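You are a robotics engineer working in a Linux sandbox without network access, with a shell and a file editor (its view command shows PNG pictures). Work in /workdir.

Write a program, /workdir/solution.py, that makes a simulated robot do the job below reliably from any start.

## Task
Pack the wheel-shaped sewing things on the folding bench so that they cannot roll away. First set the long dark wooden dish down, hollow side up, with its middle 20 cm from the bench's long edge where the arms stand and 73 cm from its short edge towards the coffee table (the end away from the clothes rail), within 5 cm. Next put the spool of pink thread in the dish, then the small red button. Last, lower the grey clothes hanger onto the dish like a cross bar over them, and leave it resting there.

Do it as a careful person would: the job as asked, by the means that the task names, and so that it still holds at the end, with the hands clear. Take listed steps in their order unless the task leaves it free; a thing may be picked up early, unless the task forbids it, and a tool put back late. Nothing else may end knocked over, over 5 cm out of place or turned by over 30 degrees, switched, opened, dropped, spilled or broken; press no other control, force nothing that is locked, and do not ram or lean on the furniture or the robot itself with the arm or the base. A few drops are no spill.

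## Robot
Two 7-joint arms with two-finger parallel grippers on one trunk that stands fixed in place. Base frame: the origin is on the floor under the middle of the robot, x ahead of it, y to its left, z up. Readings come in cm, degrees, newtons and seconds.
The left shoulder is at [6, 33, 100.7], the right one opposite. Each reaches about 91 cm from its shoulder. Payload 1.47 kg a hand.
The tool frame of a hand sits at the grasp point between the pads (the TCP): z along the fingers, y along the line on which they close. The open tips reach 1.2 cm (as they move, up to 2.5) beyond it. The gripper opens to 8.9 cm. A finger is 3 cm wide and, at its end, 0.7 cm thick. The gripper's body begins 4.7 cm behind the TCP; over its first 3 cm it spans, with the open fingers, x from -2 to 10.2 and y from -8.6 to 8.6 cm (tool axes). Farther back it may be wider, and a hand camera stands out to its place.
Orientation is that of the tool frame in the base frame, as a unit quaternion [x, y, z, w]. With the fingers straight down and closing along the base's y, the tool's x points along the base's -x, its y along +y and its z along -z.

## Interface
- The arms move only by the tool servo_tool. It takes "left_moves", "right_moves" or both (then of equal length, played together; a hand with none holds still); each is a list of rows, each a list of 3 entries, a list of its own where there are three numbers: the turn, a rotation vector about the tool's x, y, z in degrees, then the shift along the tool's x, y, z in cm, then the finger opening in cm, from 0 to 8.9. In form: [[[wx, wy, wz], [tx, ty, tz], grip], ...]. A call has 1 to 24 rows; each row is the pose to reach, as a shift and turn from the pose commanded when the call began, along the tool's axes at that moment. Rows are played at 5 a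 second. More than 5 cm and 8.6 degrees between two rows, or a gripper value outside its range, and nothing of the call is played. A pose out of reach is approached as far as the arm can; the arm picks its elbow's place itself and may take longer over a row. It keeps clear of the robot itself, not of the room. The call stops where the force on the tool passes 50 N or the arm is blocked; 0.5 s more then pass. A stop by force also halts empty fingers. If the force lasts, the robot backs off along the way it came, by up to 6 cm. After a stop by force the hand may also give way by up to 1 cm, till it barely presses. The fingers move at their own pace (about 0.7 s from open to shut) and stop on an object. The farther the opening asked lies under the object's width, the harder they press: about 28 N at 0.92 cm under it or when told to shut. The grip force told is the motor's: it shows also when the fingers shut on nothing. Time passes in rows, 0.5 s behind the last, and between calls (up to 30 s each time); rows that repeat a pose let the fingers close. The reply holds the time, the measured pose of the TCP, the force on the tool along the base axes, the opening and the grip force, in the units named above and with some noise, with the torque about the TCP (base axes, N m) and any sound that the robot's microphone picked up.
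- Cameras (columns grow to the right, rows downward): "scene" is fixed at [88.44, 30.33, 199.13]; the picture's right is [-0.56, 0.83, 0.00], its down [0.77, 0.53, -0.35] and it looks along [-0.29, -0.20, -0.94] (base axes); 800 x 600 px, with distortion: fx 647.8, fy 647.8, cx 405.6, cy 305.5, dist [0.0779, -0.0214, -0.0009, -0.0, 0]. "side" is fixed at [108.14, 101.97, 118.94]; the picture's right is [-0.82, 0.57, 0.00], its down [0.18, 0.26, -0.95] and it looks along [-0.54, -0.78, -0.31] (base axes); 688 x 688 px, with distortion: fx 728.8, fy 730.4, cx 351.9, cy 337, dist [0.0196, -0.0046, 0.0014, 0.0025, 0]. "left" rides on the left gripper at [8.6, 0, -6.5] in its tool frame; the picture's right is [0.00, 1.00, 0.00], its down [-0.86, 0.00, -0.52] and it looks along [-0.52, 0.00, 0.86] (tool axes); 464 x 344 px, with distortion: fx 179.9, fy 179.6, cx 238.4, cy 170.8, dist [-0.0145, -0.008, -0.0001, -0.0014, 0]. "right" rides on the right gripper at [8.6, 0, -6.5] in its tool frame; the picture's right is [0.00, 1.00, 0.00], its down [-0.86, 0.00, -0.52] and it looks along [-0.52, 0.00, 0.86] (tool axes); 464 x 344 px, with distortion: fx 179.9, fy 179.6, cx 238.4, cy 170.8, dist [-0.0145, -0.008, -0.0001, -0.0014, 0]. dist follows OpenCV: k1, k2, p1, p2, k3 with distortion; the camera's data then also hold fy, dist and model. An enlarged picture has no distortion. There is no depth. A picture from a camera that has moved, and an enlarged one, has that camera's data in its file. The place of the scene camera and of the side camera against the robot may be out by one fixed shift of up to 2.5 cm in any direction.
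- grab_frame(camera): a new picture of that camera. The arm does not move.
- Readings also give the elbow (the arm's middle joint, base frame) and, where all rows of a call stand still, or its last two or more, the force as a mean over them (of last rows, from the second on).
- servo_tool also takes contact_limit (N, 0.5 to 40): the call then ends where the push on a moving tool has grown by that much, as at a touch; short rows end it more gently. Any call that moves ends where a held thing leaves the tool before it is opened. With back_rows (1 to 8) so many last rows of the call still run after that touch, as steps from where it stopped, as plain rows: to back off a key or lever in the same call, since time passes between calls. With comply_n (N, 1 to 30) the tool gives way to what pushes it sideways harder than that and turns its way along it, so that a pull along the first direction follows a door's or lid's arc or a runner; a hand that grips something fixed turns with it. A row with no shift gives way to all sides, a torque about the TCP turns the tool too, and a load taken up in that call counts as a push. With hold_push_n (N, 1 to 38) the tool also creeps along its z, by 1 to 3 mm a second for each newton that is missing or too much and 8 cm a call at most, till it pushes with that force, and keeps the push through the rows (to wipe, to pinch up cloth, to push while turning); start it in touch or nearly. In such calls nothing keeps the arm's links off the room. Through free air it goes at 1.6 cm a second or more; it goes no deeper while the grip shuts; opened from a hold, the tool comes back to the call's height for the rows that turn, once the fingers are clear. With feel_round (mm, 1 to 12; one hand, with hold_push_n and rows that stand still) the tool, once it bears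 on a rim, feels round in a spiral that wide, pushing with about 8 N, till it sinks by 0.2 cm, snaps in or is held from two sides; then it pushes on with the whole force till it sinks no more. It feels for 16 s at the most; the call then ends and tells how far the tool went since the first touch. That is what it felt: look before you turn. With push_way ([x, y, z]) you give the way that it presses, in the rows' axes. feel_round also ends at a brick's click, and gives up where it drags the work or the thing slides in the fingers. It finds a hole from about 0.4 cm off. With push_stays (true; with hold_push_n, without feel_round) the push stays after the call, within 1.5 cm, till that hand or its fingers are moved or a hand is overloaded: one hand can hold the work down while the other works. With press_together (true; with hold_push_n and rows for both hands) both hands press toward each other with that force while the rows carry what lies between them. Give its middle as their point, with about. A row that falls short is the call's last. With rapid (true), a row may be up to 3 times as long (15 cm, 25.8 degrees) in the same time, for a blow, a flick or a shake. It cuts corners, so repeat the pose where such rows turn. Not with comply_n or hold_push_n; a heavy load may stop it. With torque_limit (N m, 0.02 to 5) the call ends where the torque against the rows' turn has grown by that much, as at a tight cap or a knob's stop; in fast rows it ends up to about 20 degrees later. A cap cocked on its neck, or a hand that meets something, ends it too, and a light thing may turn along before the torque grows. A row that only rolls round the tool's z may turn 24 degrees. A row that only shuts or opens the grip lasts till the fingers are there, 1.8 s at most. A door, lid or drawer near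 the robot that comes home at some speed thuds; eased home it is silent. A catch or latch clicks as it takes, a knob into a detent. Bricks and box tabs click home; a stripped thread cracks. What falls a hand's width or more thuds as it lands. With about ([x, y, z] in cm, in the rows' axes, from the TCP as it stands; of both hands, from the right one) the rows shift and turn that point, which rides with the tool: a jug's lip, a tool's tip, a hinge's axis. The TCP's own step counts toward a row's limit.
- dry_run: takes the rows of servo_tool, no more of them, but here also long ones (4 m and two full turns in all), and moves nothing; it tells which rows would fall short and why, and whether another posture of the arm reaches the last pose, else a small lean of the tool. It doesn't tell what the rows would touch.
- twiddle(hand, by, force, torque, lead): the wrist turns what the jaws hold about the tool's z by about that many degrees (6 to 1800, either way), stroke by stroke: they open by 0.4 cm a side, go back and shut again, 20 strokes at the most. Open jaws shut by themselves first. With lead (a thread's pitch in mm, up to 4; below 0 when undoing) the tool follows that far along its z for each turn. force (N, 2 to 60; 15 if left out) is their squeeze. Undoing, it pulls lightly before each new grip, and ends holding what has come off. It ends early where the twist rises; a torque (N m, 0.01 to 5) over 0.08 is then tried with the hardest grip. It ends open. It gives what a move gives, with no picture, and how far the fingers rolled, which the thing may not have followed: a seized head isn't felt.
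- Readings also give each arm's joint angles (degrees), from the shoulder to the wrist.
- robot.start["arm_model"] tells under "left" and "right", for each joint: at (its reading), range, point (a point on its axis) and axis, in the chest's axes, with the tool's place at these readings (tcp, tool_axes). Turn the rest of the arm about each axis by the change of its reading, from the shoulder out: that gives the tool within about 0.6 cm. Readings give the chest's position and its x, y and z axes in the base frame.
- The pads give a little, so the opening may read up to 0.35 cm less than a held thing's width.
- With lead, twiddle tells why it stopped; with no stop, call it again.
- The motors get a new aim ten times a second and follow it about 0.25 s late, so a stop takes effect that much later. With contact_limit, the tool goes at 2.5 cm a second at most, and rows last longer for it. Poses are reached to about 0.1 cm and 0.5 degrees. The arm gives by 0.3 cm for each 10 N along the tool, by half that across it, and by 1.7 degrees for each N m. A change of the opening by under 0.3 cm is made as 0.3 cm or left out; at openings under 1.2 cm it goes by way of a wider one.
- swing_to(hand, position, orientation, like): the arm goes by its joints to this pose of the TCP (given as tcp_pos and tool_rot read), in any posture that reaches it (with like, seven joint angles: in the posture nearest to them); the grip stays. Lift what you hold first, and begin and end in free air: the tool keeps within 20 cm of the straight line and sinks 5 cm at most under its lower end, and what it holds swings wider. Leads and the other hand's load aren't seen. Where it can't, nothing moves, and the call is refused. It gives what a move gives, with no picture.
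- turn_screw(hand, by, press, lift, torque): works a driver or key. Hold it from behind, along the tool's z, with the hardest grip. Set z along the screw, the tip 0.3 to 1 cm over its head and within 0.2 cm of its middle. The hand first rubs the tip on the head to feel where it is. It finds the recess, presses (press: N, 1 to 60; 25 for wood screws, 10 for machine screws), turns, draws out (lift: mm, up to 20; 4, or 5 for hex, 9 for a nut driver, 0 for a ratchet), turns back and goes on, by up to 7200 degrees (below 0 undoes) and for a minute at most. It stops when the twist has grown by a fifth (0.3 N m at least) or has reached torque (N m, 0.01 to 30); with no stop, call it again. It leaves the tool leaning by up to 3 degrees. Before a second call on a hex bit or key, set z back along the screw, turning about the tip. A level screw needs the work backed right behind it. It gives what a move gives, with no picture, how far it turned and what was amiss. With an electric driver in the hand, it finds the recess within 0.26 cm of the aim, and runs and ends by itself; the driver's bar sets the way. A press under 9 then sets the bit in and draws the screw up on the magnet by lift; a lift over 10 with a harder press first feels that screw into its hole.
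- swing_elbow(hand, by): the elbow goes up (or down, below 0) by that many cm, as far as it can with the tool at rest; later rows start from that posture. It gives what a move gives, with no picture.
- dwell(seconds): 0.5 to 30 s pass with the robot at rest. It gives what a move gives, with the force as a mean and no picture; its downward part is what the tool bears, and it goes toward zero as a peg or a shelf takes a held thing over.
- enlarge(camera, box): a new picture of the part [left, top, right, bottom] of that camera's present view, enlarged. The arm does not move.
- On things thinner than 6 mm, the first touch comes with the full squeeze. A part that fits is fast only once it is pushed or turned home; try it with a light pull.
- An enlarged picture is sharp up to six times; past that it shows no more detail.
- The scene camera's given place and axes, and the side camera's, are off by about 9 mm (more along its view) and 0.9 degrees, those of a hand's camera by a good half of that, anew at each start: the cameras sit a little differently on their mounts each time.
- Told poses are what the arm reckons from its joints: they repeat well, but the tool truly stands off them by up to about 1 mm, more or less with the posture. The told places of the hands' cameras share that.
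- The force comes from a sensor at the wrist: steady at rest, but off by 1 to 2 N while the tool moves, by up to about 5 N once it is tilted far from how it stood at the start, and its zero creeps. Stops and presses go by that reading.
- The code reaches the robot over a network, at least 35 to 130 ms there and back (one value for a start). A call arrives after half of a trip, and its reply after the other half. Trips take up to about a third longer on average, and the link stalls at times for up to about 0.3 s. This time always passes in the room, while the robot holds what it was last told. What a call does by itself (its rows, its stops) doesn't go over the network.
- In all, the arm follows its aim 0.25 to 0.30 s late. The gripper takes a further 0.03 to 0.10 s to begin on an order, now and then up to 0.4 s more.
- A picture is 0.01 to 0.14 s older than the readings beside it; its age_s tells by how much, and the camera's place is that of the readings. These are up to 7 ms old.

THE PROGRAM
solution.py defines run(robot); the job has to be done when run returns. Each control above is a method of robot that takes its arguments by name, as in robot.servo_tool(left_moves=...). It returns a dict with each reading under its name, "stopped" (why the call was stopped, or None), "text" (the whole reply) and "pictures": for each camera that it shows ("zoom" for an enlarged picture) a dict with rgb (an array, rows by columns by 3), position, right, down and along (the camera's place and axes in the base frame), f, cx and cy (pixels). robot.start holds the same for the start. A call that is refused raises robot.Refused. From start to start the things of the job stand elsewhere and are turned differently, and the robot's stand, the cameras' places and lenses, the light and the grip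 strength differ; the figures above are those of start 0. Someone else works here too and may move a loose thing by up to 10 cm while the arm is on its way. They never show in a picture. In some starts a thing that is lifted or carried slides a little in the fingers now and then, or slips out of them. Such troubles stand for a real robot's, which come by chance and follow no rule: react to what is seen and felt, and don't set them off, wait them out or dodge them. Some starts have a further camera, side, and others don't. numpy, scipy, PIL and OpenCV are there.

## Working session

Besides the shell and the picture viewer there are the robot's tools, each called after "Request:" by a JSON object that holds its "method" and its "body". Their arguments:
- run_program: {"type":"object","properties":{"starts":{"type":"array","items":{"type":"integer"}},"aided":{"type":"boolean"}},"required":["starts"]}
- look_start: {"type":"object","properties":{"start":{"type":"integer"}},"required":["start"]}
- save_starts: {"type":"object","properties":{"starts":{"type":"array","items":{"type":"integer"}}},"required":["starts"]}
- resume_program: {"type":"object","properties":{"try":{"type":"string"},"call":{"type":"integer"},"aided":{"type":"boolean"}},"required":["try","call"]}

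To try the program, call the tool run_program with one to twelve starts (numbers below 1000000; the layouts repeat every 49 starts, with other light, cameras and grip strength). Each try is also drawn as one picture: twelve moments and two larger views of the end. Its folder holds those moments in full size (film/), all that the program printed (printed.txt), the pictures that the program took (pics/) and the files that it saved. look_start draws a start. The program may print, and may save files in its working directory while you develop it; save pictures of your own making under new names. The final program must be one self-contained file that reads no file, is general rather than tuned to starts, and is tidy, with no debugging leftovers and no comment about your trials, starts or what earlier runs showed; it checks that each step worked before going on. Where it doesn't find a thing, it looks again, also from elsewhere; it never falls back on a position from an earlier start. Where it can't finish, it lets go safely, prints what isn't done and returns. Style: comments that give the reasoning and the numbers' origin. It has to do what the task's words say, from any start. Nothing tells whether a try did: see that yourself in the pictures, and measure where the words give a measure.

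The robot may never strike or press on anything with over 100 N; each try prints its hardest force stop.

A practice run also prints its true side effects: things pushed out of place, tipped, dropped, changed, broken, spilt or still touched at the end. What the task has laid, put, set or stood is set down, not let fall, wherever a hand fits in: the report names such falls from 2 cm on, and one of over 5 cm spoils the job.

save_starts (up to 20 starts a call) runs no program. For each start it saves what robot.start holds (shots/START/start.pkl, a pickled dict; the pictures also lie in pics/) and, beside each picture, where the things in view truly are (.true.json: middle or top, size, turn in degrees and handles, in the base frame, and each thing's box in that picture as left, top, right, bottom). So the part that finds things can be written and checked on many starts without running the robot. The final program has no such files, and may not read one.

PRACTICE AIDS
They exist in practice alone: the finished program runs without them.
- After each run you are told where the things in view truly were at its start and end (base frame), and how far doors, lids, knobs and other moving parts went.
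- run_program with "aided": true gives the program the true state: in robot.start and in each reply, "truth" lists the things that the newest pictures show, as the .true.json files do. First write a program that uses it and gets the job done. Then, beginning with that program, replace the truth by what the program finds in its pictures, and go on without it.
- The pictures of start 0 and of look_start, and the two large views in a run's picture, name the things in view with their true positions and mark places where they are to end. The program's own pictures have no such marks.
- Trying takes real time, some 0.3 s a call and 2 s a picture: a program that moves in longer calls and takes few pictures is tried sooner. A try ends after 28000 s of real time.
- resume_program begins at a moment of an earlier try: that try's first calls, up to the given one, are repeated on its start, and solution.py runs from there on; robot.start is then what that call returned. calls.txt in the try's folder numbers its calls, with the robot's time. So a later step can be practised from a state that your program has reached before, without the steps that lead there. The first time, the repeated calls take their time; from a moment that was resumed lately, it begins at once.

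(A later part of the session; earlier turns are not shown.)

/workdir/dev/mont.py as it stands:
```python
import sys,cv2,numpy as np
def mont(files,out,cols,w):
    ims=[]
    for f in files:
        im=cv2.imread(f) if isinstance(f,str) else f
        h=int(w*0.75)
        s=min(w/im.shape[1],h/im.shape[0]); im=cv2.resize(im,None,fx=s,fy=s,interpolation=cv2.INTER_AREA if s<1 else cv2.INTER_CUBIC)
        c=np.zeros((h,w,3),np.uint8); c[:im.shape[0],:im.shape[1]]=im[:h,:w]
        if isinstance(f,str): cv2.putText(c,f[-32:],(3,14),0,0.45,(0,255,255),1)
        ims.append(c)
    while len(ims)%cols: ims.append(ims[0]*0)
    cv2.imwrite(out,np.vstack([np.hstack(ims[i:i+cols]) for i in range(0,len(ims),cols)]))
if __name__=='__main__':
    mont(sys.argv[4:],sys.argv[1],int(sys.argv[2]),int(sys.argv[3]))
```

View /workdir/dev/m1.png

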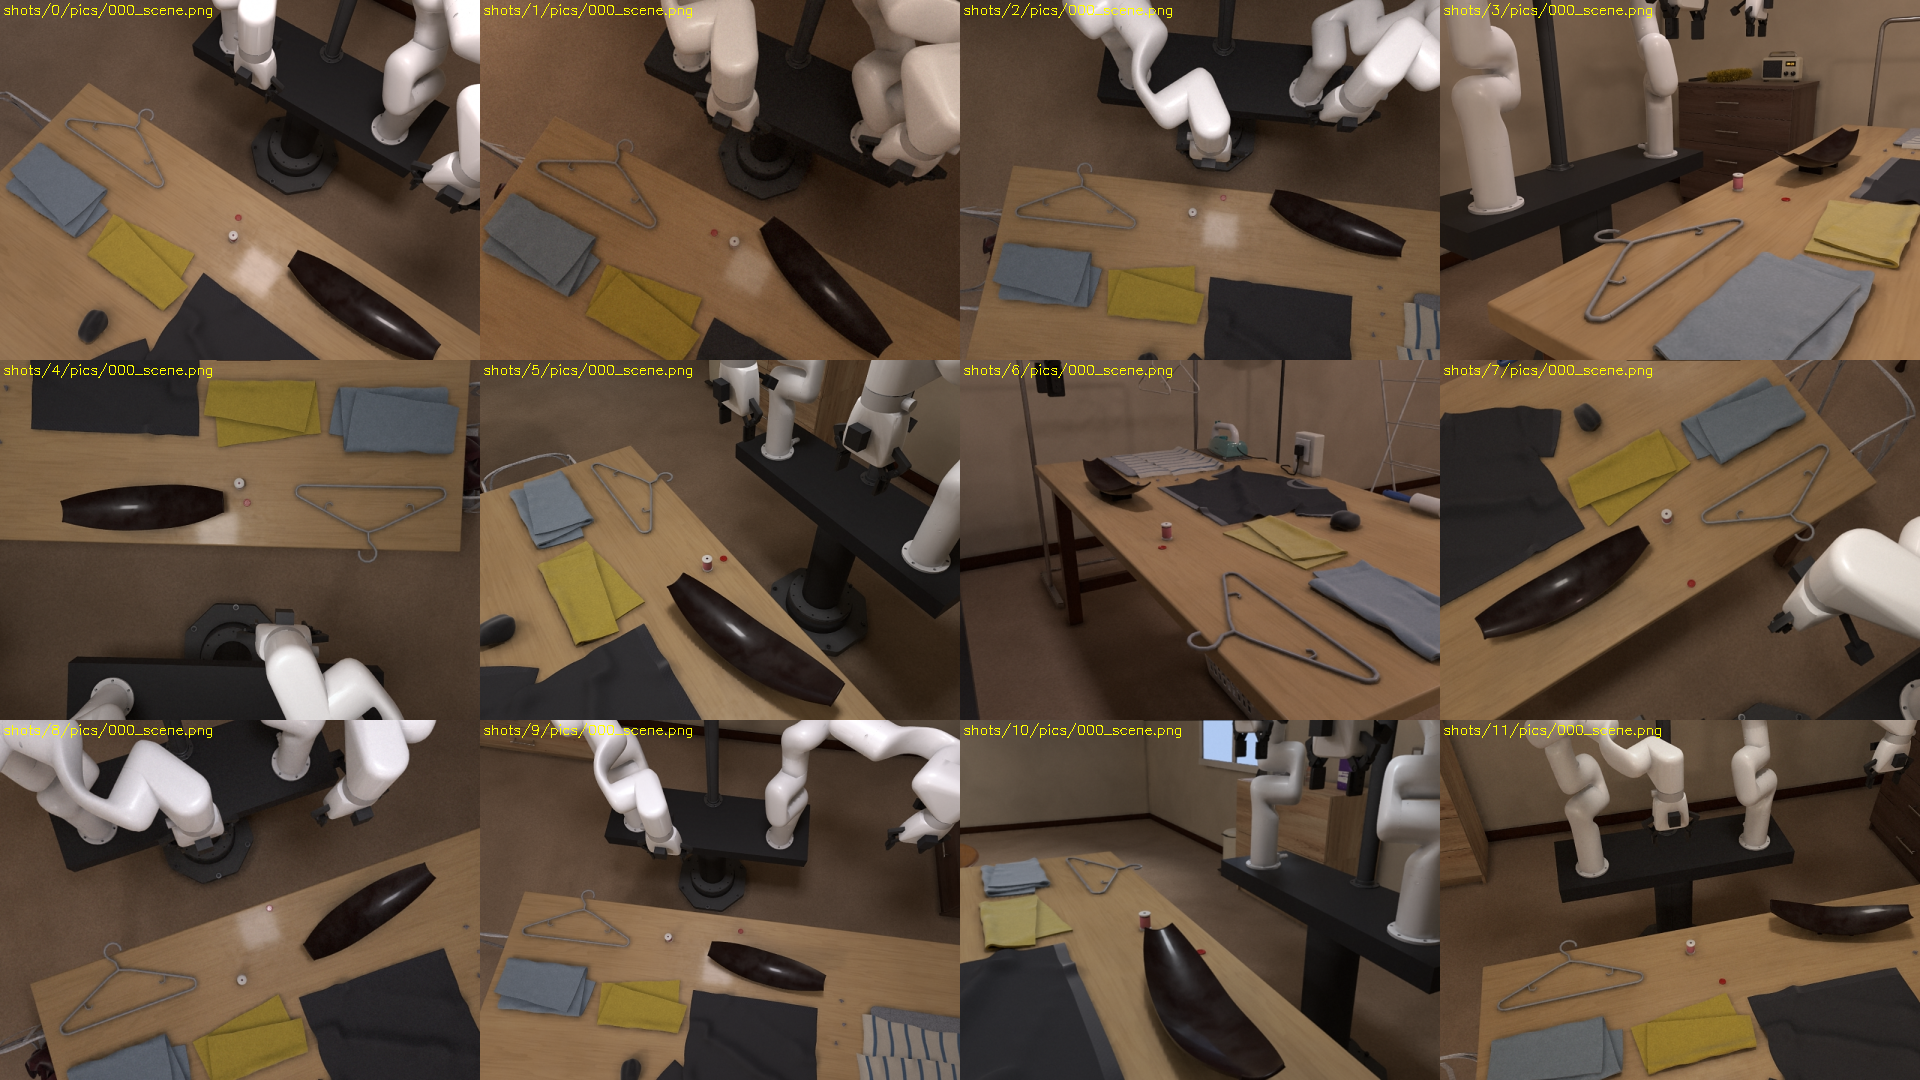

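```bash
cd /workdir; python3 dev/mont.py dev/m1.png 4 464 $(for i in 0 3 4 8 9 13; do echo shots/$i/pics/000_right.png shots/$i/pics/000_left.png; done)
cat > dev/xlib.py <<'E'
import numpy as np, pickle, time
from scipy.spatial.transform import Rotation as Rot
def tool(yaw, tilt=0.0):
    """camera side (tool x) toward azimuth yaw; fingers lean toward that azimuth by tilt"""
    return (Rot.from_euler('z',yaw,degrees=True)*Rot.from_euler('y',-tilt,degrees=True)*Rot.from_euler('x',180,degrees=True)).as_matrix()
class X:
    def __init__(s,robot):
        s.r=robot; s.last=robot.start; s.grip={h:robot.start[h+'_grip_width'] for h in('left','right')}; s.pics=[]
    def pose(s,h):
        return np.array(s.last[h+'_tcp_pos']),Rot.from_quat(s.last[h+'_tool_rot']).as_matrix()
    def call(s,n,**k):
        t=time.time(); o=getattr(s.r,n)(**k)
        if 'left_tcp_pos' in o: s.last=o
        return o
    def show(s,h,tag=''):
        L=s.last; print(tag,h,'t',L['time_s'],L[h+'_tcp_pos'],np.round(Rot.from_matrix(s.pose(h)[1]).as_euler('xyz',degrees=True),1),'F',L[h+'_contact_force'],'T',L[h+'_wrist_torque'],'w',L[h+'_grip_width'],L[h+'_grip_force'],'q',L[h+'_joint angles'],L['stopped'])
    def goto(s,h,p,R=None,grip=None,step=3.0,**k):
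        p0,R0=s.pose(h); R=R0 if R is None else R
        if grip is not None: s.grip[h]=grip
        d=R0.T@(np.array(p,float)-p0); w=np.degrees(Rot.from_matrix(R0.T@R).as_rotvec())
        n=int(max(1,np.ceil(np.linalg.norm(d)/step),np.ceil(np.linalg.norm(w)/8)))
        if n>24:
            s.goto(h,p0+R0@d/2,R0@Rot.from_rotvec(np.radians(w/2)).as_matrix(),step=step,**k); return s.goto(h,p,R,step=step,**k)
        rows=[[list(w*i/n),list(d*i/n),min(8.9,s.grip[h])] for i in range(1,n+1)]
        return s.call('servo_tool',**{h+'_moves':rows},**k)
    def swing(s,h,p,R,like=None):
        k={} if like is None else {'like':like}
        return s.call('swing_to',hand=h,position=list(map(float,p)),orientation=list(Rot.from_matrix(R).as_quat()),**k)
    def pic(s,c,box=None,tag=''):
        if box is None: o=s.call('grab_frame',camera=c); P=o['pictures'][c]
        else: o=s.call('enlarge',camera=c,box=box); P=o['pictures']['zoom']
        P=dict(P); P['tag']=tag; P['cam']=c
        if c in('left','right'): P['tcp'],P['R']=s.pose(c); P['w']=s.last[c+'_grip_width']
        s.pics.append(P); return P
    def save(s): pickle.dump(s.pics,open('pics.pkl','wb'))
E
cat > dev/e1.py <<'E'
def run(robot):
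    x=X(robot)
    x.swing('left',[50,45,115],tool(0,25),like=[-10,0,0,70,0,60,0]); x.show('left'); print(x.last['text'])
    x.swing('right',[50,-35,115],tool(0,25),like=[0,0,0,70,0,60,0]); x.show('right')
    for h in('left','right'):
        t=time.time();P=x.pic(h);print(time.time()-t,x.last['time_s'])
        t=time.time();P=x.pic(h,[0,0,464,344]); print(time.time()-t,{k:(v if k!='rgb' else v.shape) for k,v in P.items()})
        t=time.time();P=x.pic(h,[116,86,348,258]); print(time.time()-t,{k:(v if k!='rgb' else v.shape) for k,v in P.items()})
        t=time.time();P=x.pic(h,[200,140,280,200]); print(time.time()-t,{k:(v if k!='rgb' else v.shape) for k,v in P.items()})
    x.pic('side',[280,330,660,600])
    x.pic('scene',[460,390,760,600])
    x.pic('scene',[90,160,300,330])
    o=x.goto('left',[58,51,105],tool(0,25)); x.show('left'); print(o['text'],o['pictures'].keys())
    x.pic('left',[0,0,464,344])
    x.goto('right',[52,-40,100],tool(0,25)); x.show('right')
    x.pic('right',[0,0,464,344])
    x.save()
E
cat dev/xlib.py dev/e1.py > solution.py
```

```text
(no output)
```

View /workdir/dev/m1.png

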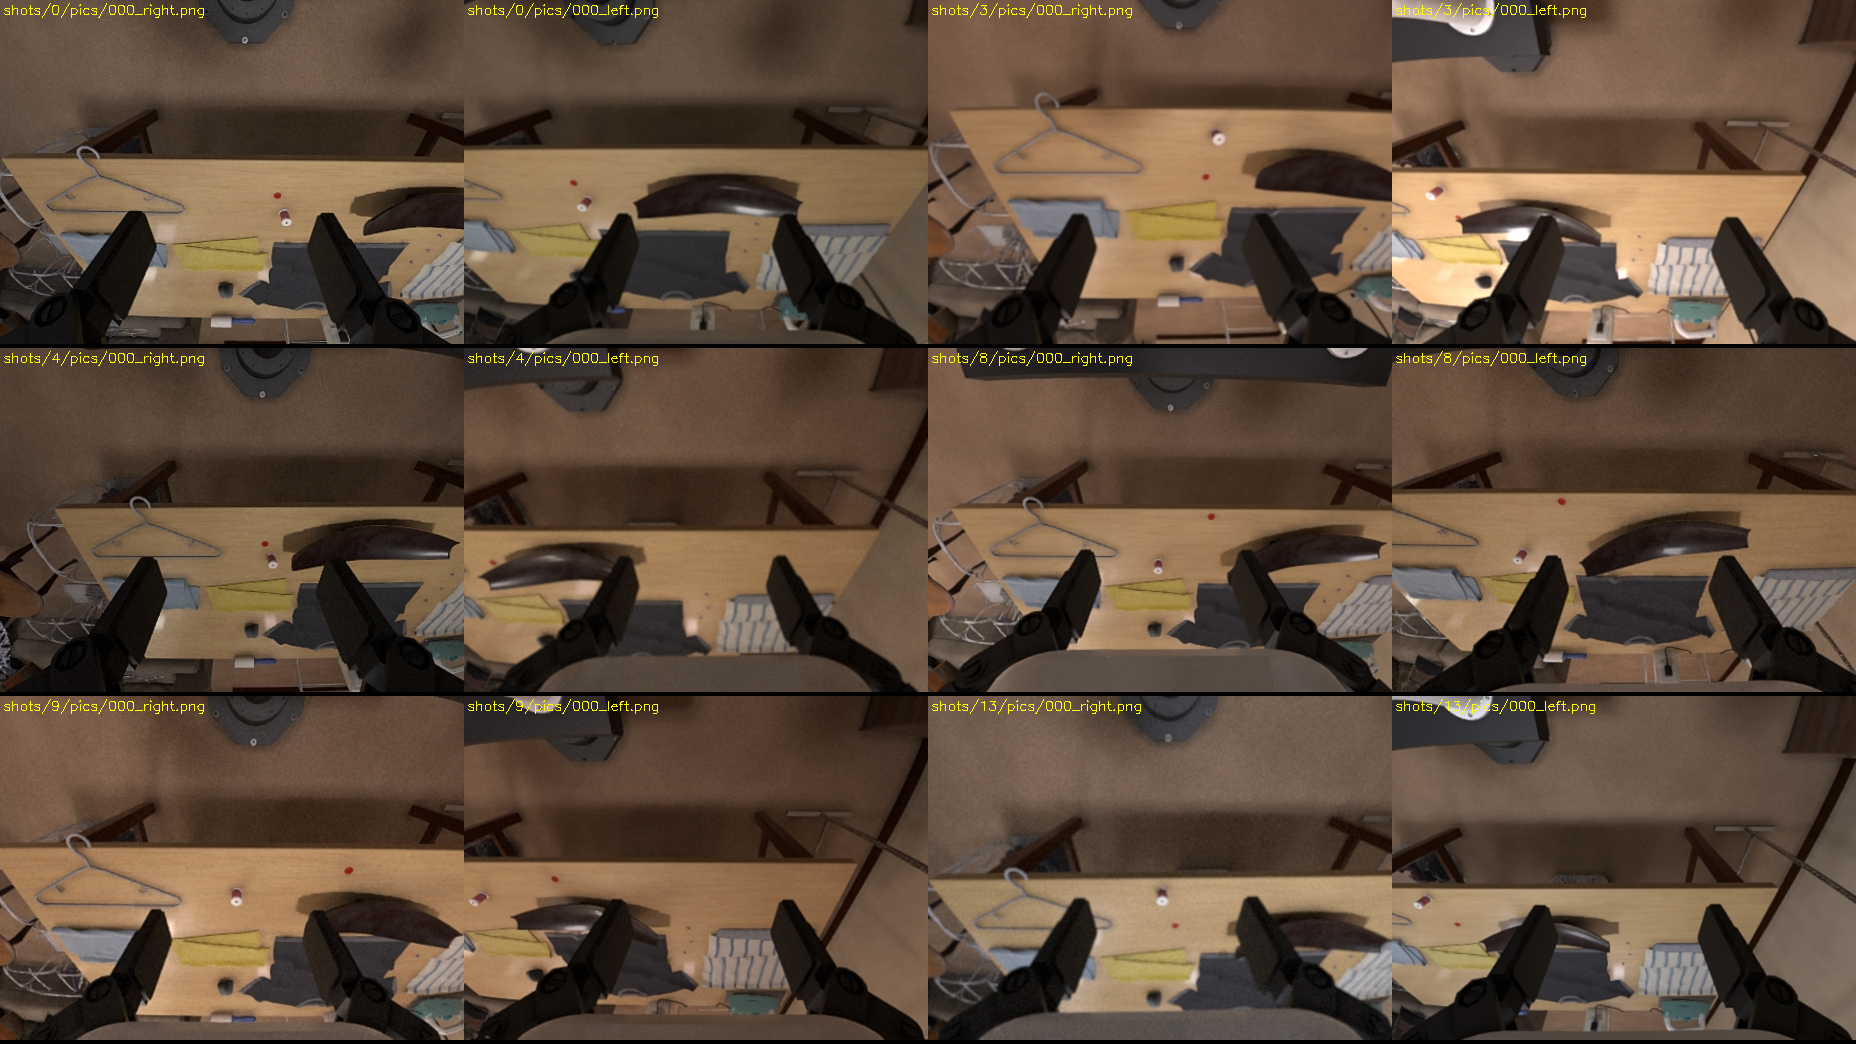

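Request:
{"method": "run_program", "body": {"starts": [0]}}

```text
start 0: the program ran to its end; ended at 12 s after 17 calls; force stops 0; side effects: none; picture: runs/003_start0/film.png
truly, at the start (base frame, cm): wooden dish middle [65.6, 50.9, 80.6], turned -90.0 degrees; front of the bench top [65.0, 0.0, 76.0], turned -90.0 degrees; thread spool middle [69.3, 10.6, 78.1], turned 26.0 degrees; button middle [63.0, 8.0, 76.2], turned 135.0 degrees; clothes hanger middle [59.2, -40.0, 76.4], turned -90.0 degrees
truly, at the end (base frame, cm): wooden dish middle [65.6, 50.9, 80.6], turned -90.0 degrees; front of the bench top [65.0, 0.0, 76.0], turned -90.0 degrees; thread spool middle [69.3, 10.6, 78.1], turned 26.0 degrees; button middle [63.0, 8.0, 76.2], turned 135.0 degrees; clothes hanger middle [59.2, -40.0, 76.4], turned -90.0 degrees; lint wad middle [80.0, 65.5, 76.4], turned -90.0 degrees; guest towel middle [88.5, -45.8, 76.8], its own corners [[84.7, -27.8, 76.5], [80.8, -56.7, 76.3], [92.1, -63.4, 76.3], [96.3, -34.8, 77.7]], 41% lying open
 464, 3), 'tag': '', 'cam': 'right', 'tcp': array([ 49.96, -35.05, 114.93]), 'R': array([[ 9.05788533e-01, -1.95265219e-03,  4.23725524e-01],
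       [-1.95265219e-03, -9.99997999e-01, -4.34145004e-04],
       [ 4.23725524e-01, -4.34145004e-04, -9.05790534e-01]]), 'w': 8.88}
0.24619436264038086 {'position': array([ 54.96, -35.05, 124.57]), 'right': array([-2.e-03, -1.e+00,  8.e-04]), 'down': array([-0.9947,  0.0021,  0.1028]), 'along': array([-1.028e-01, -6.000e-04, -9.947e-01]), 'f': 355.1, 'cx': 244.1, 'cy': 171.5, 'age_s': 0.047, 'rgb': (348, 464, 3), 'tag': '', 'cam': 'right', 'tcp': array([ 49.96, -35.05, 114.93]), 'R': array([[ 9.05788533e-01, -1.95265219e-03,  4.23725524e-01],
       [-1.95265219e-03, -9.99997999e-01, -4.34145004e-04],
       [ 4.23725524e-01, -4.34145004e-04, -9.05790534e-01]]), 'w': 8.88}
0.2394874095916748 {'position': array([ 54.96, -35.05, 124.57]), 'right': array([-1.9e-03, -1.0e+00,  8.0e-04]), 'down': array([-0.9947,  0.002 ,  0.1028]), 'along': array([-1.028e-01, -7.000e-04, -9.947e-01]), 'f': 1039.9, 'cx': 222.3, 'cy': 178.5, 'age_s': 0.051, 'rgb': (348, 464, 3), 'tag': '', 'cam': 'right', 'tcp': array([ 49.96, -35.05, 114.93]), 'R': array([[ 9.05788533e-01, -1.95265219e-03,  4.23725524e-01],
       [-1.95265219e-03, -9.99997999e-01, -4.34145004e-04],
       [ 4.23725524e-01, -4.34145004e-04, -9.05790534e-01]]), 'w': 8.88}
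 left t 9.8 [58.07, 51.0, 105.04] [180.  -25.1   0. ] F [-0.1, -0.4, 0.3] T [0.06, -0.01, 0.02] w 8.88 0.0 q [-37.5, -3.1, 15.3, 114.9, 14.1, 45.4, -30.0] None
time_s: 9.8
left_tcp_pos: [58.07, 51.0, 105.04]
left_tool_rot: [0.976, 0.0, 0.217, 0.0]
left_contact_force: [-0.1, -0.4, 0.3]
left_wrist_torque: [0.06, -0.01, 0.02]
left_grip_width: 8.88
left_grip_force: 0.0
left_joint angles: [-37.5, -3.1, 15.3, 114.9, 14.1, 45.4, -30.0]
left_elbow: [9.59, 34.0, 130.2]
right_tcp_pos: [49.95, -35.0, 114.95]
right_tool_rot: [0.976, 0.0, 0.218, 0.001]
right_contact_force: [0.1, -0.1, 0.7]
right_wrist_torque: [0.02, 0.07, 0.02]
right_grip_width: 8.88
right_grip_force: 0.1
right_joint angles: [-37.0, -29.6, 25.1, 120.4, 19.4, 62.6, -17.4]
right_elbow: [-0.92, -24.98, 128.49]
left joints allow a turn about the tool's z of: [140.0, -200.0]
chest position: [0.03, 0.01, 100.68]
chest axes: [[1.0, 0.0, 0.0], [0.0, 1.0, 0.0001], [0.0, -0.0001, 1.0]] dict_keys([])
 right t 11.7 [52.02, -39.95, 100.01] [180.  -24.8   0. ] F [0.1, 0.3, 0.3] T [-0.04, 0.04, -0.02] w 8.88 0.0 q [-35.8, -19.5, 24.6, 138.0, 21.1, 36.9, -25.1] None
```

```bash
cd /workdir; ls runs/003_start0 runs/003_start0/pics; cat runs/003_start0/calls.txt; head -c 2500 runs/003_start0/printed.txt; python3 dev/mont.py dev/m1.png 4 464 $(ls runs/003_start0/pics/0*.png | tail -13)
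```

```text
runs/003_start0:
calls.txt
film
film.png
pics
pics.pkl
printed.txt
solution.py

runs/003_start0/pics:
000_left.json
000_left.png
000_right.json
000_right.png
000_scene.json
000_scene.png
000_side.json
000_side.png
004_left.json
004_left.png
005_zoom.json
005_zoom.png
006_zoom.json
006_zoom.png
007_zoom.json
007_zoom.png
008_right.json
008_right.png
009_zoom.json
009_zoom.png
010_zoom.json
010_zoom.png
011_zoom.json
011_zoom.png
012_zoom.json
012_zoom.png
013_zoom.json
013_zoom.png
014_zoom.json
014_zoom.png
016_zoom.json
016_zoom.png
018_zoom.json
018_zoom.png
1 4.2 s swing_to
2 7.3 s swing_to
3 7.4 s grab_frame
4 7.5 s enlarge
5 7.6 s enlarge
6 7.7 s enlarge
7 7.7 s grab_frame
8 7.8 s enlarge
9 7.9 s enlarge
10 8.0 s enlarge
11 8.0 s enlarge
12 8.1 s enlarge
13 8.2 s enlarge
14 9.8 s servo_tool
15 9.9 s enlarge
16 11.7 s servo_tool
17 11.8 s enlarge
 left t 4.2 [50.01, 45.03, 114.99] [179.9 -24.8   0. ] F [0.0, -0.2, 0.1] T [0.03, 0.01, 0.01] w 8.88 0.0 q [-37.3, -22.8, 14.5, 116.9, 17.0, 62.8, -27.6] None
time_s: 4.2
left_tcp_pos: [50.01, 45.03, 114.99]
left_tool_rot: [0.977, 0.0, 0.215, 0.001]
left_contact_force: [0.0, -0.2, 0.1]
left_wrist_torque: [0.03, 0.01, 0.01]
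left_grip_width: 8.88
left_grip_force: 0.0
left_joint angles: [-37.3, -22.8, 14.5, 116.9, 17.0, 62.8, -27.6]
left_elbow: [1.5, 27.88, 129.69]
right_tcp_pos: [39.06, -3.19, 109.91]
right_tool_rot: [0.0, 1.0, 0.0, 0.0]
right_contact_force: [0.0, 0.6, 0.3]
right_wrist_torque: [-0.1, 0.0, 0.0]
right_grip_width: 8.88
right_grip_force: 0.1
right_joint angles: [37.8, -6.3, 3.9, 102.1, 0.4, 84.1, -138.3]
right_elbow: [7.4, -31.5, 130.41]
chest position: [0.03, 0.01, 100.68]
chest axes: [[1.0, 0.0, 0.0], [0.0, 1.0, 0.0], [0.0, 0.0, 1.0]]
 right t 7.3 [49.96, -35.05, 114.93] [-1.80e+02 -2.51e+01 -1.00e-01] F [0.0, -0.2, 0.0] T [0.02, 0.03, 0.0] w 8.88 0.2 q [-37.1, -29.5, 25.2, 120.4, 19.4, 62.7, -17.4] None
0.6205635070800781 7.3
0.2643446922302246 {'position': array([ 55.06,  45.15, 124.49]), 'right': array([-9.0e-04, -1.0e+00,  1.1e-03]), 'down': array([-0.9942,  0.0011,  0.1074]), 'along': array([-0.1074, -0.001 , -0.9942]), 'f': 149.9, 'cx': 240.8, 'cy': 171.4, 'age_s': 0.043, 'rgb': (348, 464, 3), 'tag': '', 'cam': 'left', 'tcp': array([ 50.  ,  45.01, 114.99]), 'R': array([[ 0.90661447,  0.00152117,  0.42195722],
       [ 0.00238583, -0.999996  , -0.00152117],
       [ 0.42195322,  0.00238583, -0.90661447]]), 'w': 8.88}
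0.2510511875152588 {'position': array([ 55.06,  45.15, 124.49]), 'right': array([-9.0e-04, -1.0e+00,  1.1e-03]), 'down': array([-0.9942,  0.0011,  0.1074]), 'along': array([-0.1074, -0.001 , -0.9942]), 'f': 355.1, 'cx': 244.1, 'cy': 171.5, 'age_s': 0.023, 'rgb': (348, 464, 3), 'tag': '', 'cam': 'left', 'tcp': array([ 50.  ,  45.01, 114.99]), 'R': array([[ 0.90661447,  0.00152117,  0.42195722],
       [ 0.00238583, -0.999996  , -0.00152117],
       [ 0.42195322,  0.00238583, -0.90661447]]), 'w': 8.88}
0.2937459945678711 {'position': array([ 55.06,  45.15, 124.49]), 'right': array([-0.001 , -1.    ,  0.0011]), 'down': array([-0.9942,  0.0011,  0.1074]), 'along': array([-0.1074, -0.001 , -0.9942]), 'f': 1039.9, 'cx': 222.3, 'cy': 178.5, 'age_s': 0.036, 'rgb': (348, 464, 3), 'tag': '', 'cam': 'left', 'tcp': array([ 50.  ,  45.01, 114.99]), 'R': array([[ 0.90661447,  0.00152117,  0.42195722],
       [ 0.00238583, -0.999996  , -0
```

View /workdir/dev/m1.png

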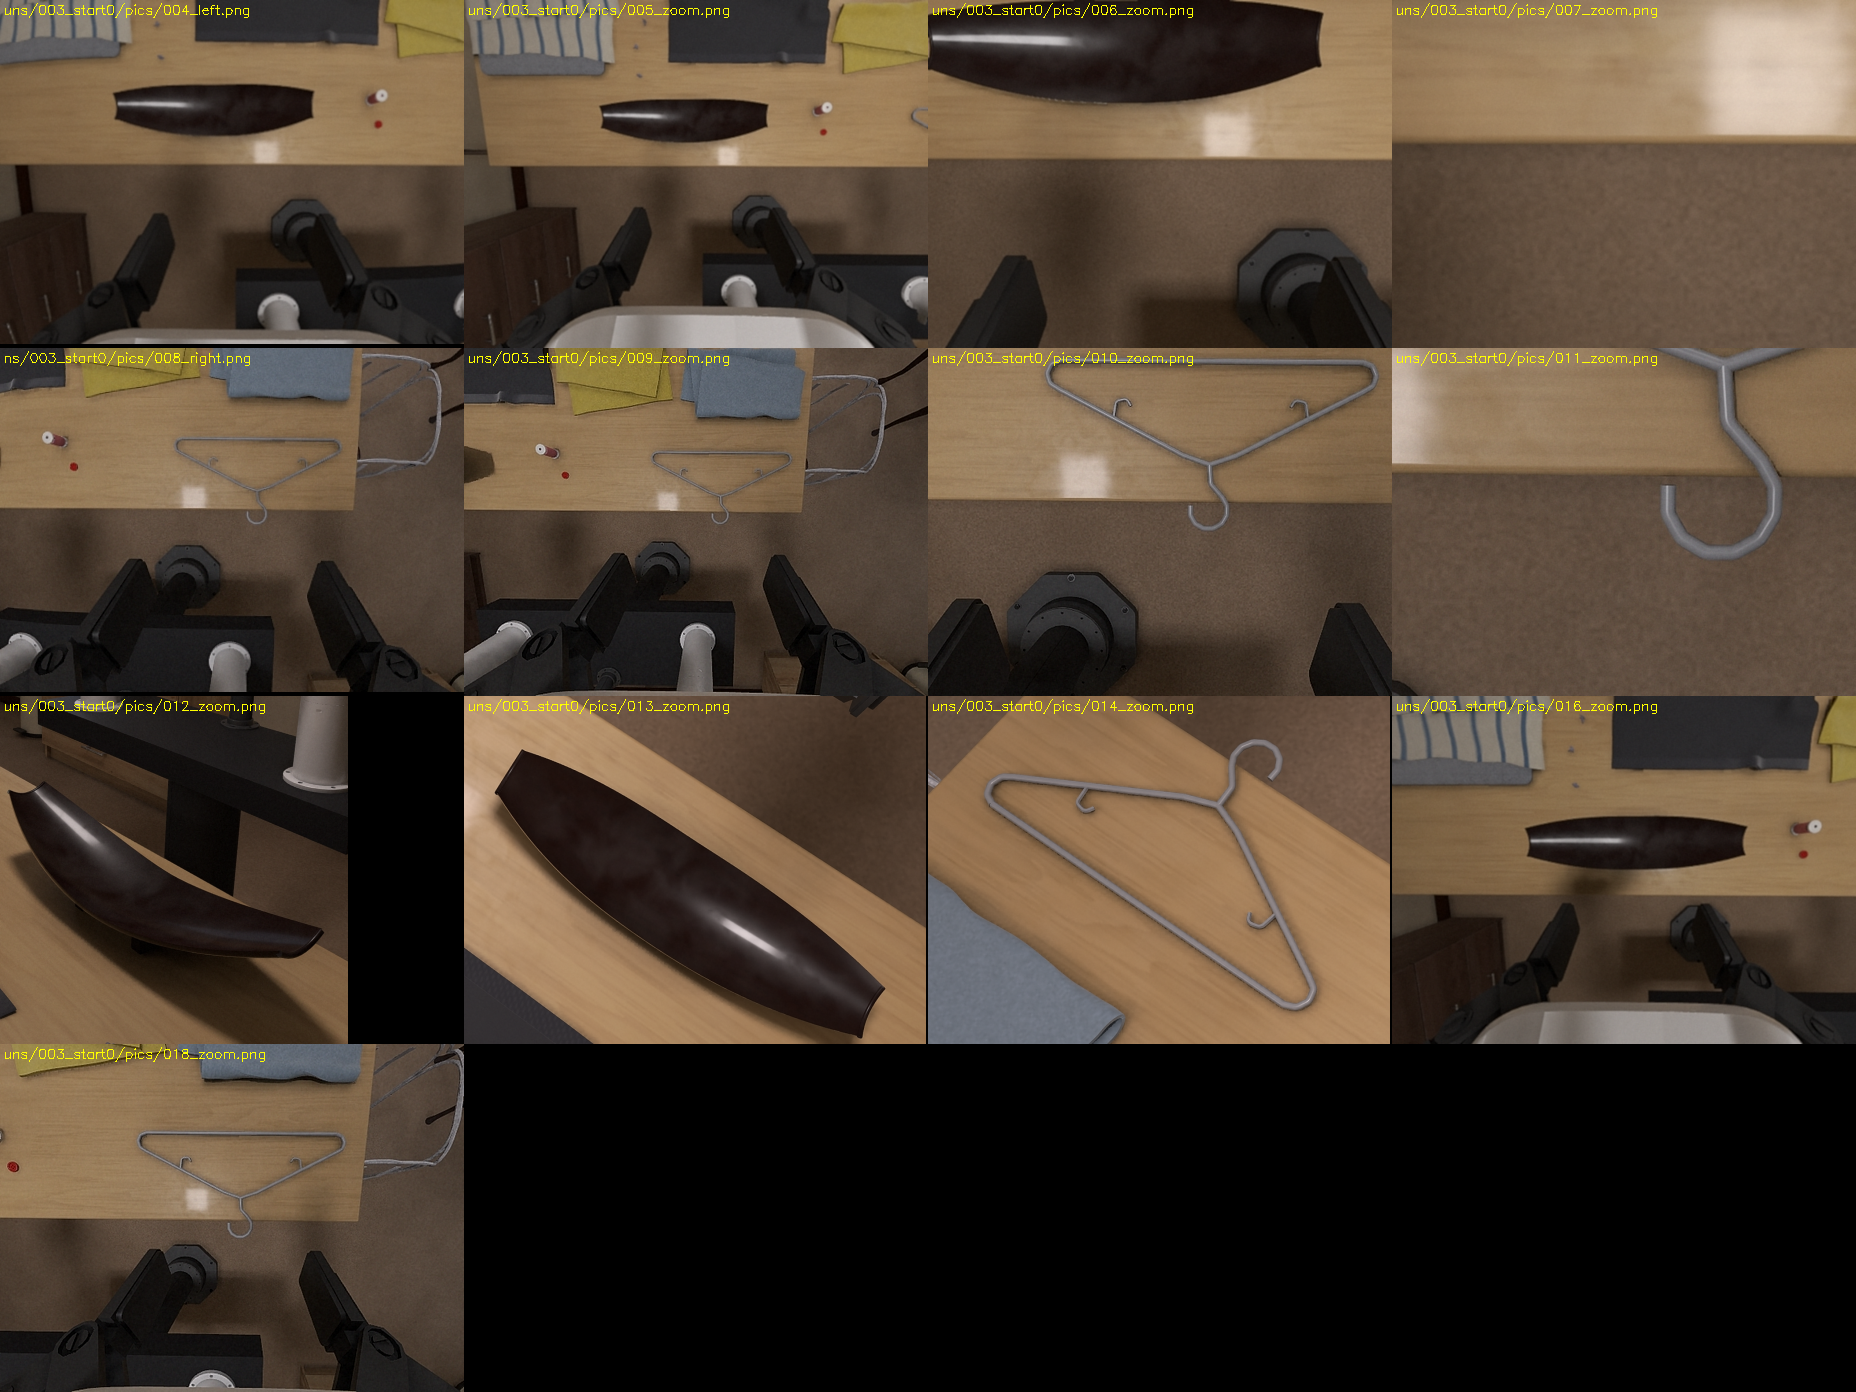

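```bash
cd /workdir; cat > dev/e2.py <<'E'
def camR(along,roll_up):
    # tool rotation with camera axis 'along', image-down direction near roll_up
    a=np.array(along,float);a/=np.linalg.norm(a); d=np.array(roll_up,float); d-=a*(d@a); d/=np.linalg.norm(d); r=np.cross(d,a)
    C=np.array([[0,1,0],[-0.8554,0,-0.518],[-0.518,0,0.8554]]).T
    return np.c_[r,d,a]@C.T
def run(robot):
    x=X(robot); h='left'
    x.swing(h,[50,35,110],tool(0,25),like=[-10,0,0,70,0,60,0])
    x.swing('right',[40,-45,115],tool(0,25),like=[0,0,0,70,0,60,0])
    x.goto(h,[60,18,90],tool(0,0)); x.pic(h,tag='fing')
    x.goto(h,[60,18,80.5],tool(0,0))
    for g in (8.9,7,5,4,3,2,1,0):
        x.goto(h,[60,18,79.5],tool(0,0),grip=g); x.call('dwell',seconds=1)
        o=x.goto(h,[60,18,76],tool(0,0),step=0.2,contact_limit=3); x.show(h,f'g{g}')
        if g==3: print(o['text'])
        x.goto(h,[60,18,79.5],tool(0,0))
    x.goto(h,[60,18,95],tool(0,0))
    x.goto(h,[65.6,50.9,95],tool(0,0))
    for dx,dy in [(0,0),(0,2),(0,4),(0,-4),(1.5,0),(-1.5,0),(0,6)]:
        x.goto(h,[65.6+dx,50.9+dy,85],tool(0,0))
        x.goto(h,[65.6+dx,50.9+dy,78],tool(0,0),step=0.3,contact_limit=1.5); x.show(h,f'dish{dx},{dy}')
        x.goto(h,[65.6+dx,50.9+dy,85],tool(0,0))
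    x.goto(h,[60,50.9,100],tool(0,0),grip=8.9)
    for cp,yaw,tl in [((65.6,51,115),0,31),((65.6,41,110),0,20),((65.6,61,110),0,20),((58,51,105),0,31),((73,51,105),0,20),((60,40,112),40,20),((60,60,112),-40,20),((65,51,112),-80,10)]:
        R=tool(yaw,tl); x.goto(h,np.array(cp)-R@[8.6,0,-6.5],R); x.call('dwell',seconds=0.5); x.show(h); x.pic(h,tag='top')
    x.goto(h,[42,50,105],tool(0,30))
    for cp,al,dn in [((38,51,90),(1,0,-0.2),(0,-1,0)),((38,51,84),(1,0,0),(0,-1,0)),((38,51,79),(1,0,0),(0,-1,0)),((38,51,95),(1,0,-0.2),(0,-1,0))]:
        R=camR(al,dn); p=np.array(cp)-R@[8.6,0,-6.5]
        try:
            x.goto(h,p,R); x.call('dwell',seconds=0.5); x.show(h); x.pic(h,tag='side'); x.pic(h,[138,96,338,246],tag='side'); x.pic(h,[138,0,338,150],tag='side')
        except robot.Refused as e: print(e)
    x.save()
E
cat dev/xlib.py dev/e2.py > solution.py
```

```text
(no output)
```

Request:
{"method": "run_program", "body": {"starts": [0]}}

```text
start 0: the program ran to its end; ended at 149 s after 106 calls; force stops 0; side effects: none; picture: runs/004_start0/film.png
truly, at the start (base frame, cm): wooden dish middle [65.6, 50.9, 80.6], turned -90.0 degrees; front of the bench top [65.0, 0.0, 76.0], turned -90.0 degrees; thread spool middle [69.3, 10.6, 78.1], turned 26.0 degrees; button middle [63.0, 8.0, 76.2], turned 135.0 degrees; clothes hanger middle [59.2, -40.0, 76.4], turned -90.0 degrees
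truly, at the end (base frame, cm): wooden dish middle [65.6, 50.9, 80.6], turned -90.0 degrees; front of the bench top [65.0, 0.0, 76.0], turned -90.0 degrees; thread spool middle [69.3, 10.6, 78.1], turned 26.0 degrees; button middle [63.0, 8.0, 76.2], turned 135.0 degrees; clothes hanger middle [59.2, -40.0, 76.4], turned -90.0 degrees; lint wad middle [80.0, 65.5, 76.4], turned -90.0 degrees
66.3, -45.5] stopped in row 16 (left hand): the force on the tool changed by as much as was asked; the commanded pose now lies on the row's line, as far along as the tool got
dish0,6 left t 103.8 [65.61, 56.89, 81.33] [-179.9   -0.2   -0. ] F [-0.2, -0.3, 0.3] T [0.03, -0.02, -0.01] w 0.0 22.6 q [-164.7, -60.4, 120.7, 77.9, 52.4, 70.5, -47.6] stopped in row 15 (left hand): the force on the tool changed by as much as was asked; the commanded pose now lies on the row's line, as far along as the tool got
 left t 109.1 [61.58, 50.99, 104.98] [-1.80e+02 -3.05e+01 -1.00e-01] F [-0.1, -0.3, 0.2] T [0.04, -0.01, 0.01] w 8.88 0.1 q [-119.0, -24.7, 87.1, 110.4, 50.8, 51.4, -52.5] None
 left t 111.7 [59.86, 40.97, 100.95] [ 1.799e+02 -2.010e+01  1.000e-01] F [-0.2, -0.2, 0.0] T [0.02, -0.03, 0.0] w 8.88 0.1 q [-105.4, -32.7, 82.6, 114.5, 47.7, 57.4, -40.7] None
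 left t 114.8 [59.7, 61.0, 100.99] [179.7 -20.2   0.2] F [-0.1, -0.3, 0.1] T [0.04, -0.02, 0.01] w 8.88 0.1 q [-151.5, -31.5, 105.5, 97.6, 49.1, 64.0, -58.3] None
 left t 117.8 [53.98, 51.1, 94.99] [-179.8  -31.    -0.3] F [-0.2, -0.2, 0.1] T [0.02, -0.02, 0.0] w 8.88 0.1 q [-102.8, -22.9, 76.1, 133.0, 62.3, 38.0, -68.8] None
 left t 120.5 [67.15, 50.93, 95.92] [-179.9  -20.    -0. ] F [-0.1, -0.1, 0.0] T [0.01, -0.02, -0.01] w 8.88 0.1 q [-145.2, -39.3, 111.3, 95.9, 54.0, 57.8, -48.9] None
 left t 123.8 [55.52, 36.26, 102.93] [179.9 -20.2  39.9] F [-0.1, -0.1, 0.1] T [0.0, -0.02, 0.0] w 8.88 0.1 q [-91.6, -50.7, 70.5, 118.1, 45.3, 65.8, 5.3] None
 left t 127.9 [55.48, 63.76, 102.91] [179.8 -19.7 -40. ] F [-0.1, -0.4, 0.1] T [0.07, 0.01, 0.0] w 8.88 0.1 q [-172.6, -29.5, 117.2, 85.4, 46.1, 83.9, -98.9] None
 left t 131.6 [62.3, 59.07, 103.95] [-179.3  -11.7  -73.6] F [0.0, -0.2, 0.1] T [0.04, 0.01, 0.0] w 8.88 0.1 q [-175.6, -59.7, 89.5, 54.7, 75.2, 113.6, -124.2] None
 left t 141.8 [46.92, 47.6, 90.78] [105.  -18.9 107.9] F [-0.2, -0.3, -0.1] T [0.09, -0.05, 0.04] w 8.88 0.0 q [99.3, -61.9, -112.5, 164.6, 6.3, -94.6, 16.1] None
 left t 144.1 [46.89, 47.61, 90.66] [104.  -18.4 108.6] F [-0.2, -0.3, 0.0] T [0.1, -0.05, 0.05] w 8.88 0.0 q [106.4, -52.5, -120.6, 164.4, 5.7, -95.1, 28.6] None
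 left t 146.4 [46.94, 47.63, 90.27] [103.6 -17.8 108.8] F [0.0, -0.3, -0.3] T [0.1, -0.08, 0.05] w 8.88 0.0 q [120.0, -41.5, -135.2, 164.3, 5.7, -94.7, 45.0] None
 left t 149.0 [47.79, 46.97, 93.0] [100.1  -5.9 120.9] F [0.0, -0.3, -0.3] T [0.11, -0.09, 0.06] w 8.88 0.0 q [145.1, -30.8, -147.7, 161.6, 27.2, -94.5, 73.6] None
```

```bash
cd /workdir; grep -E '^(g[0-9]|dish)' runs/004_start0/printed.txt | cut -c1-190;  python3 dev/mont.py dev/m1.png 4 464 $(ls runs/004_start0/pics/*.png | tail -21 | head -12)
```

```text
g8.9 left t 17.0 [60.04, 17.91, 77.13] [1.8e+02 0.0e+00 1.0e-01] F [-0.1, -0.6, 0.8] T [0.07, 0.01, 0.01] w 8.88 0.3 q [-120.0, -47.8, 127.6, 103.5, 47.0, 53.4, -13.6] stopped in row 14 (lef
g7 left t 23.6 [59.98, 18.03, 77.8] [-1.8e+02  1.0e-01  1.0e-01] F [0.0, -0.5, 0.6] T [0.06, 0.02, 0.0] w 6.99 0.1 q [-119.4, -47.4, 126.6, 103.5, 46.8, 54.3, -13.6] stopped in row 11 (left 
g5 left t 29.1 [60.06, 17.99, 78.19] [-1.8e+02  1.0e-01  1.0e-01] F [-0.1, -0.3, 0.5] T [0.06, -0.01, 0.0] w 5.0 0.6 q [-119.0, -47.4, 125.9, 103.3, 46.7, 54.9, -13.5] stopped in row 9 (left
g4 left t 35.0 [60.0, 18.02, 78.34] [-1.798e+02  1.000e-01  1.000e-01] F [0.0, -0.1, 0.2] T [0.03, 0.02, 0.01] w 3.99 0.0 q [-118.6, -47.5, 125.4, 103.3, 46.6, 55.2, -13.3] stopped in row 8 
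g3 left t 40.8 [60.0, 17.98, 78.42] [ 1.8e+02  2.0e-01 -1.0e-01] F [0.1, 0.0, 0.6] T [0.03, -0.03, 0.0] w 3.0 0.2 q [-118.6, -47.5, 125.3, 103.3, 47.0, 55.5, -13.8] stopped in row 7 (left ha
g2 left t 46.6 [60.05, 18.01, 78.46] [-1.798e+02 -2.000e-01 -1.000e-01] F [-0.2, 0.0, 0.4] T [0.0, -0.02, 0.0] w 1.99 0.1 q [-118.2, -47.6, 124.9, 103.5, 47.2, 55.2, -13.9] stopped in row 7 
g1 left t 51.9 [60.0, 18.03, 78.44] [-179.8   -0.2    0.5] F [-0.1, 0.1, 0.5] T [-0.01, -0.01, 0.01] w 1.01 0.1 q [-117.9, -47.8, 124.6, 103.6, 47.5, 55.3, -13.6] stopped in row 7 (left hand
g0 left t 57.8 [60.05, 17.97, 78.37] [ 1.799e+02 -0.000e+00 -1.000e-01] F [-0.3, -0.4, 0.3] T [0.04, -0.05, 0.02] w 0.0 22.2 q [-118.2, -47.9, 124.7, 103.3, 47.9, 55.5, -14.4] stopped in row
dish0,0 left t 68.8 [65.65, 50.89, 80.59] [180.    0.    0.2] F [-0.2, -0.2, 0.1] T [0.04, -0.02, -0.01] w 0.0 22.7 q [-158.7, -55.1, 125.4, 84.8, 47.6, 65.1, -42.1] stopped in row 17 (left 
dish0,2 left t 74.6 [65.55, 53.05, 80.78] [ 1.8e+02 -1.0e-01  2.0e-01] F [-0.1, -0.2, 0.1] T [0.02, -0.01, 0.0] w 0.0 22.7 q [-161.0, -56.4, 124.5, 82.9, 48.5, 66.3, -44.0] stopped in row 17
dish0,4 left t 80.3 [65.69, 54.81, 80.99] [-179.7    0.2   -0.3] F [-0.3, 0.0, 0.3] T [0.0, -0.05, 0.01] w 0.0 22.9 q [-163.3, -57.9, 123.9, 80.2, 48.9, 68.0, -45.4] stopped in row 16 (left 
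dish0,-4 left t 86.4 [65.61, 46.9, 80.98] [ 1.799e+02 -1.000e-01  1.000e-01] F [-0.1, -0.1, 0.3] T [0.02, -0.02, 0.0] w 0.0 22.2 q [-151.7, -55.3, 121.5, 87.9, 50.3, 65.9, -40.6] stopped in 
dish1.5,0 left t 92.2 [67.07, 50.93, 81.04] [1.798e+02 1.000e-01 1.000e-01] F [-0.1, -0.3, 0.3] T [0.04, -0.01, 0.0] w 0.0 22.6 q [-159.2, -59.1, 122.1, 79.5, 51.1, 69.4, -42.0] stopped in r
dish-1.5,0 left t 98.1 [64.14, 50.88, 81.04] [-1.799e+02 -1.000e-01  1.000e-01] F [0.0, -0.1, 0.3] T [0.02, 0.0, 0.0] w 0.0 22.1 q [-154.1, -55.8, 119.6, 89.1, 51.7, 66.3, -45.5] stopped in 
dish0,6 left t 103.8 [65.61, 56.89, 81.33] [-179.9   -0.2   -0. ] F [-0.2, -0.3, 0.3] T [0.03, -0.02, -0.01] w 0.0 22.6 q [-164.7, -60.4, 120.7, 77.9, 52.4, 70.5, -47.6] stopped in row 15 (l
```

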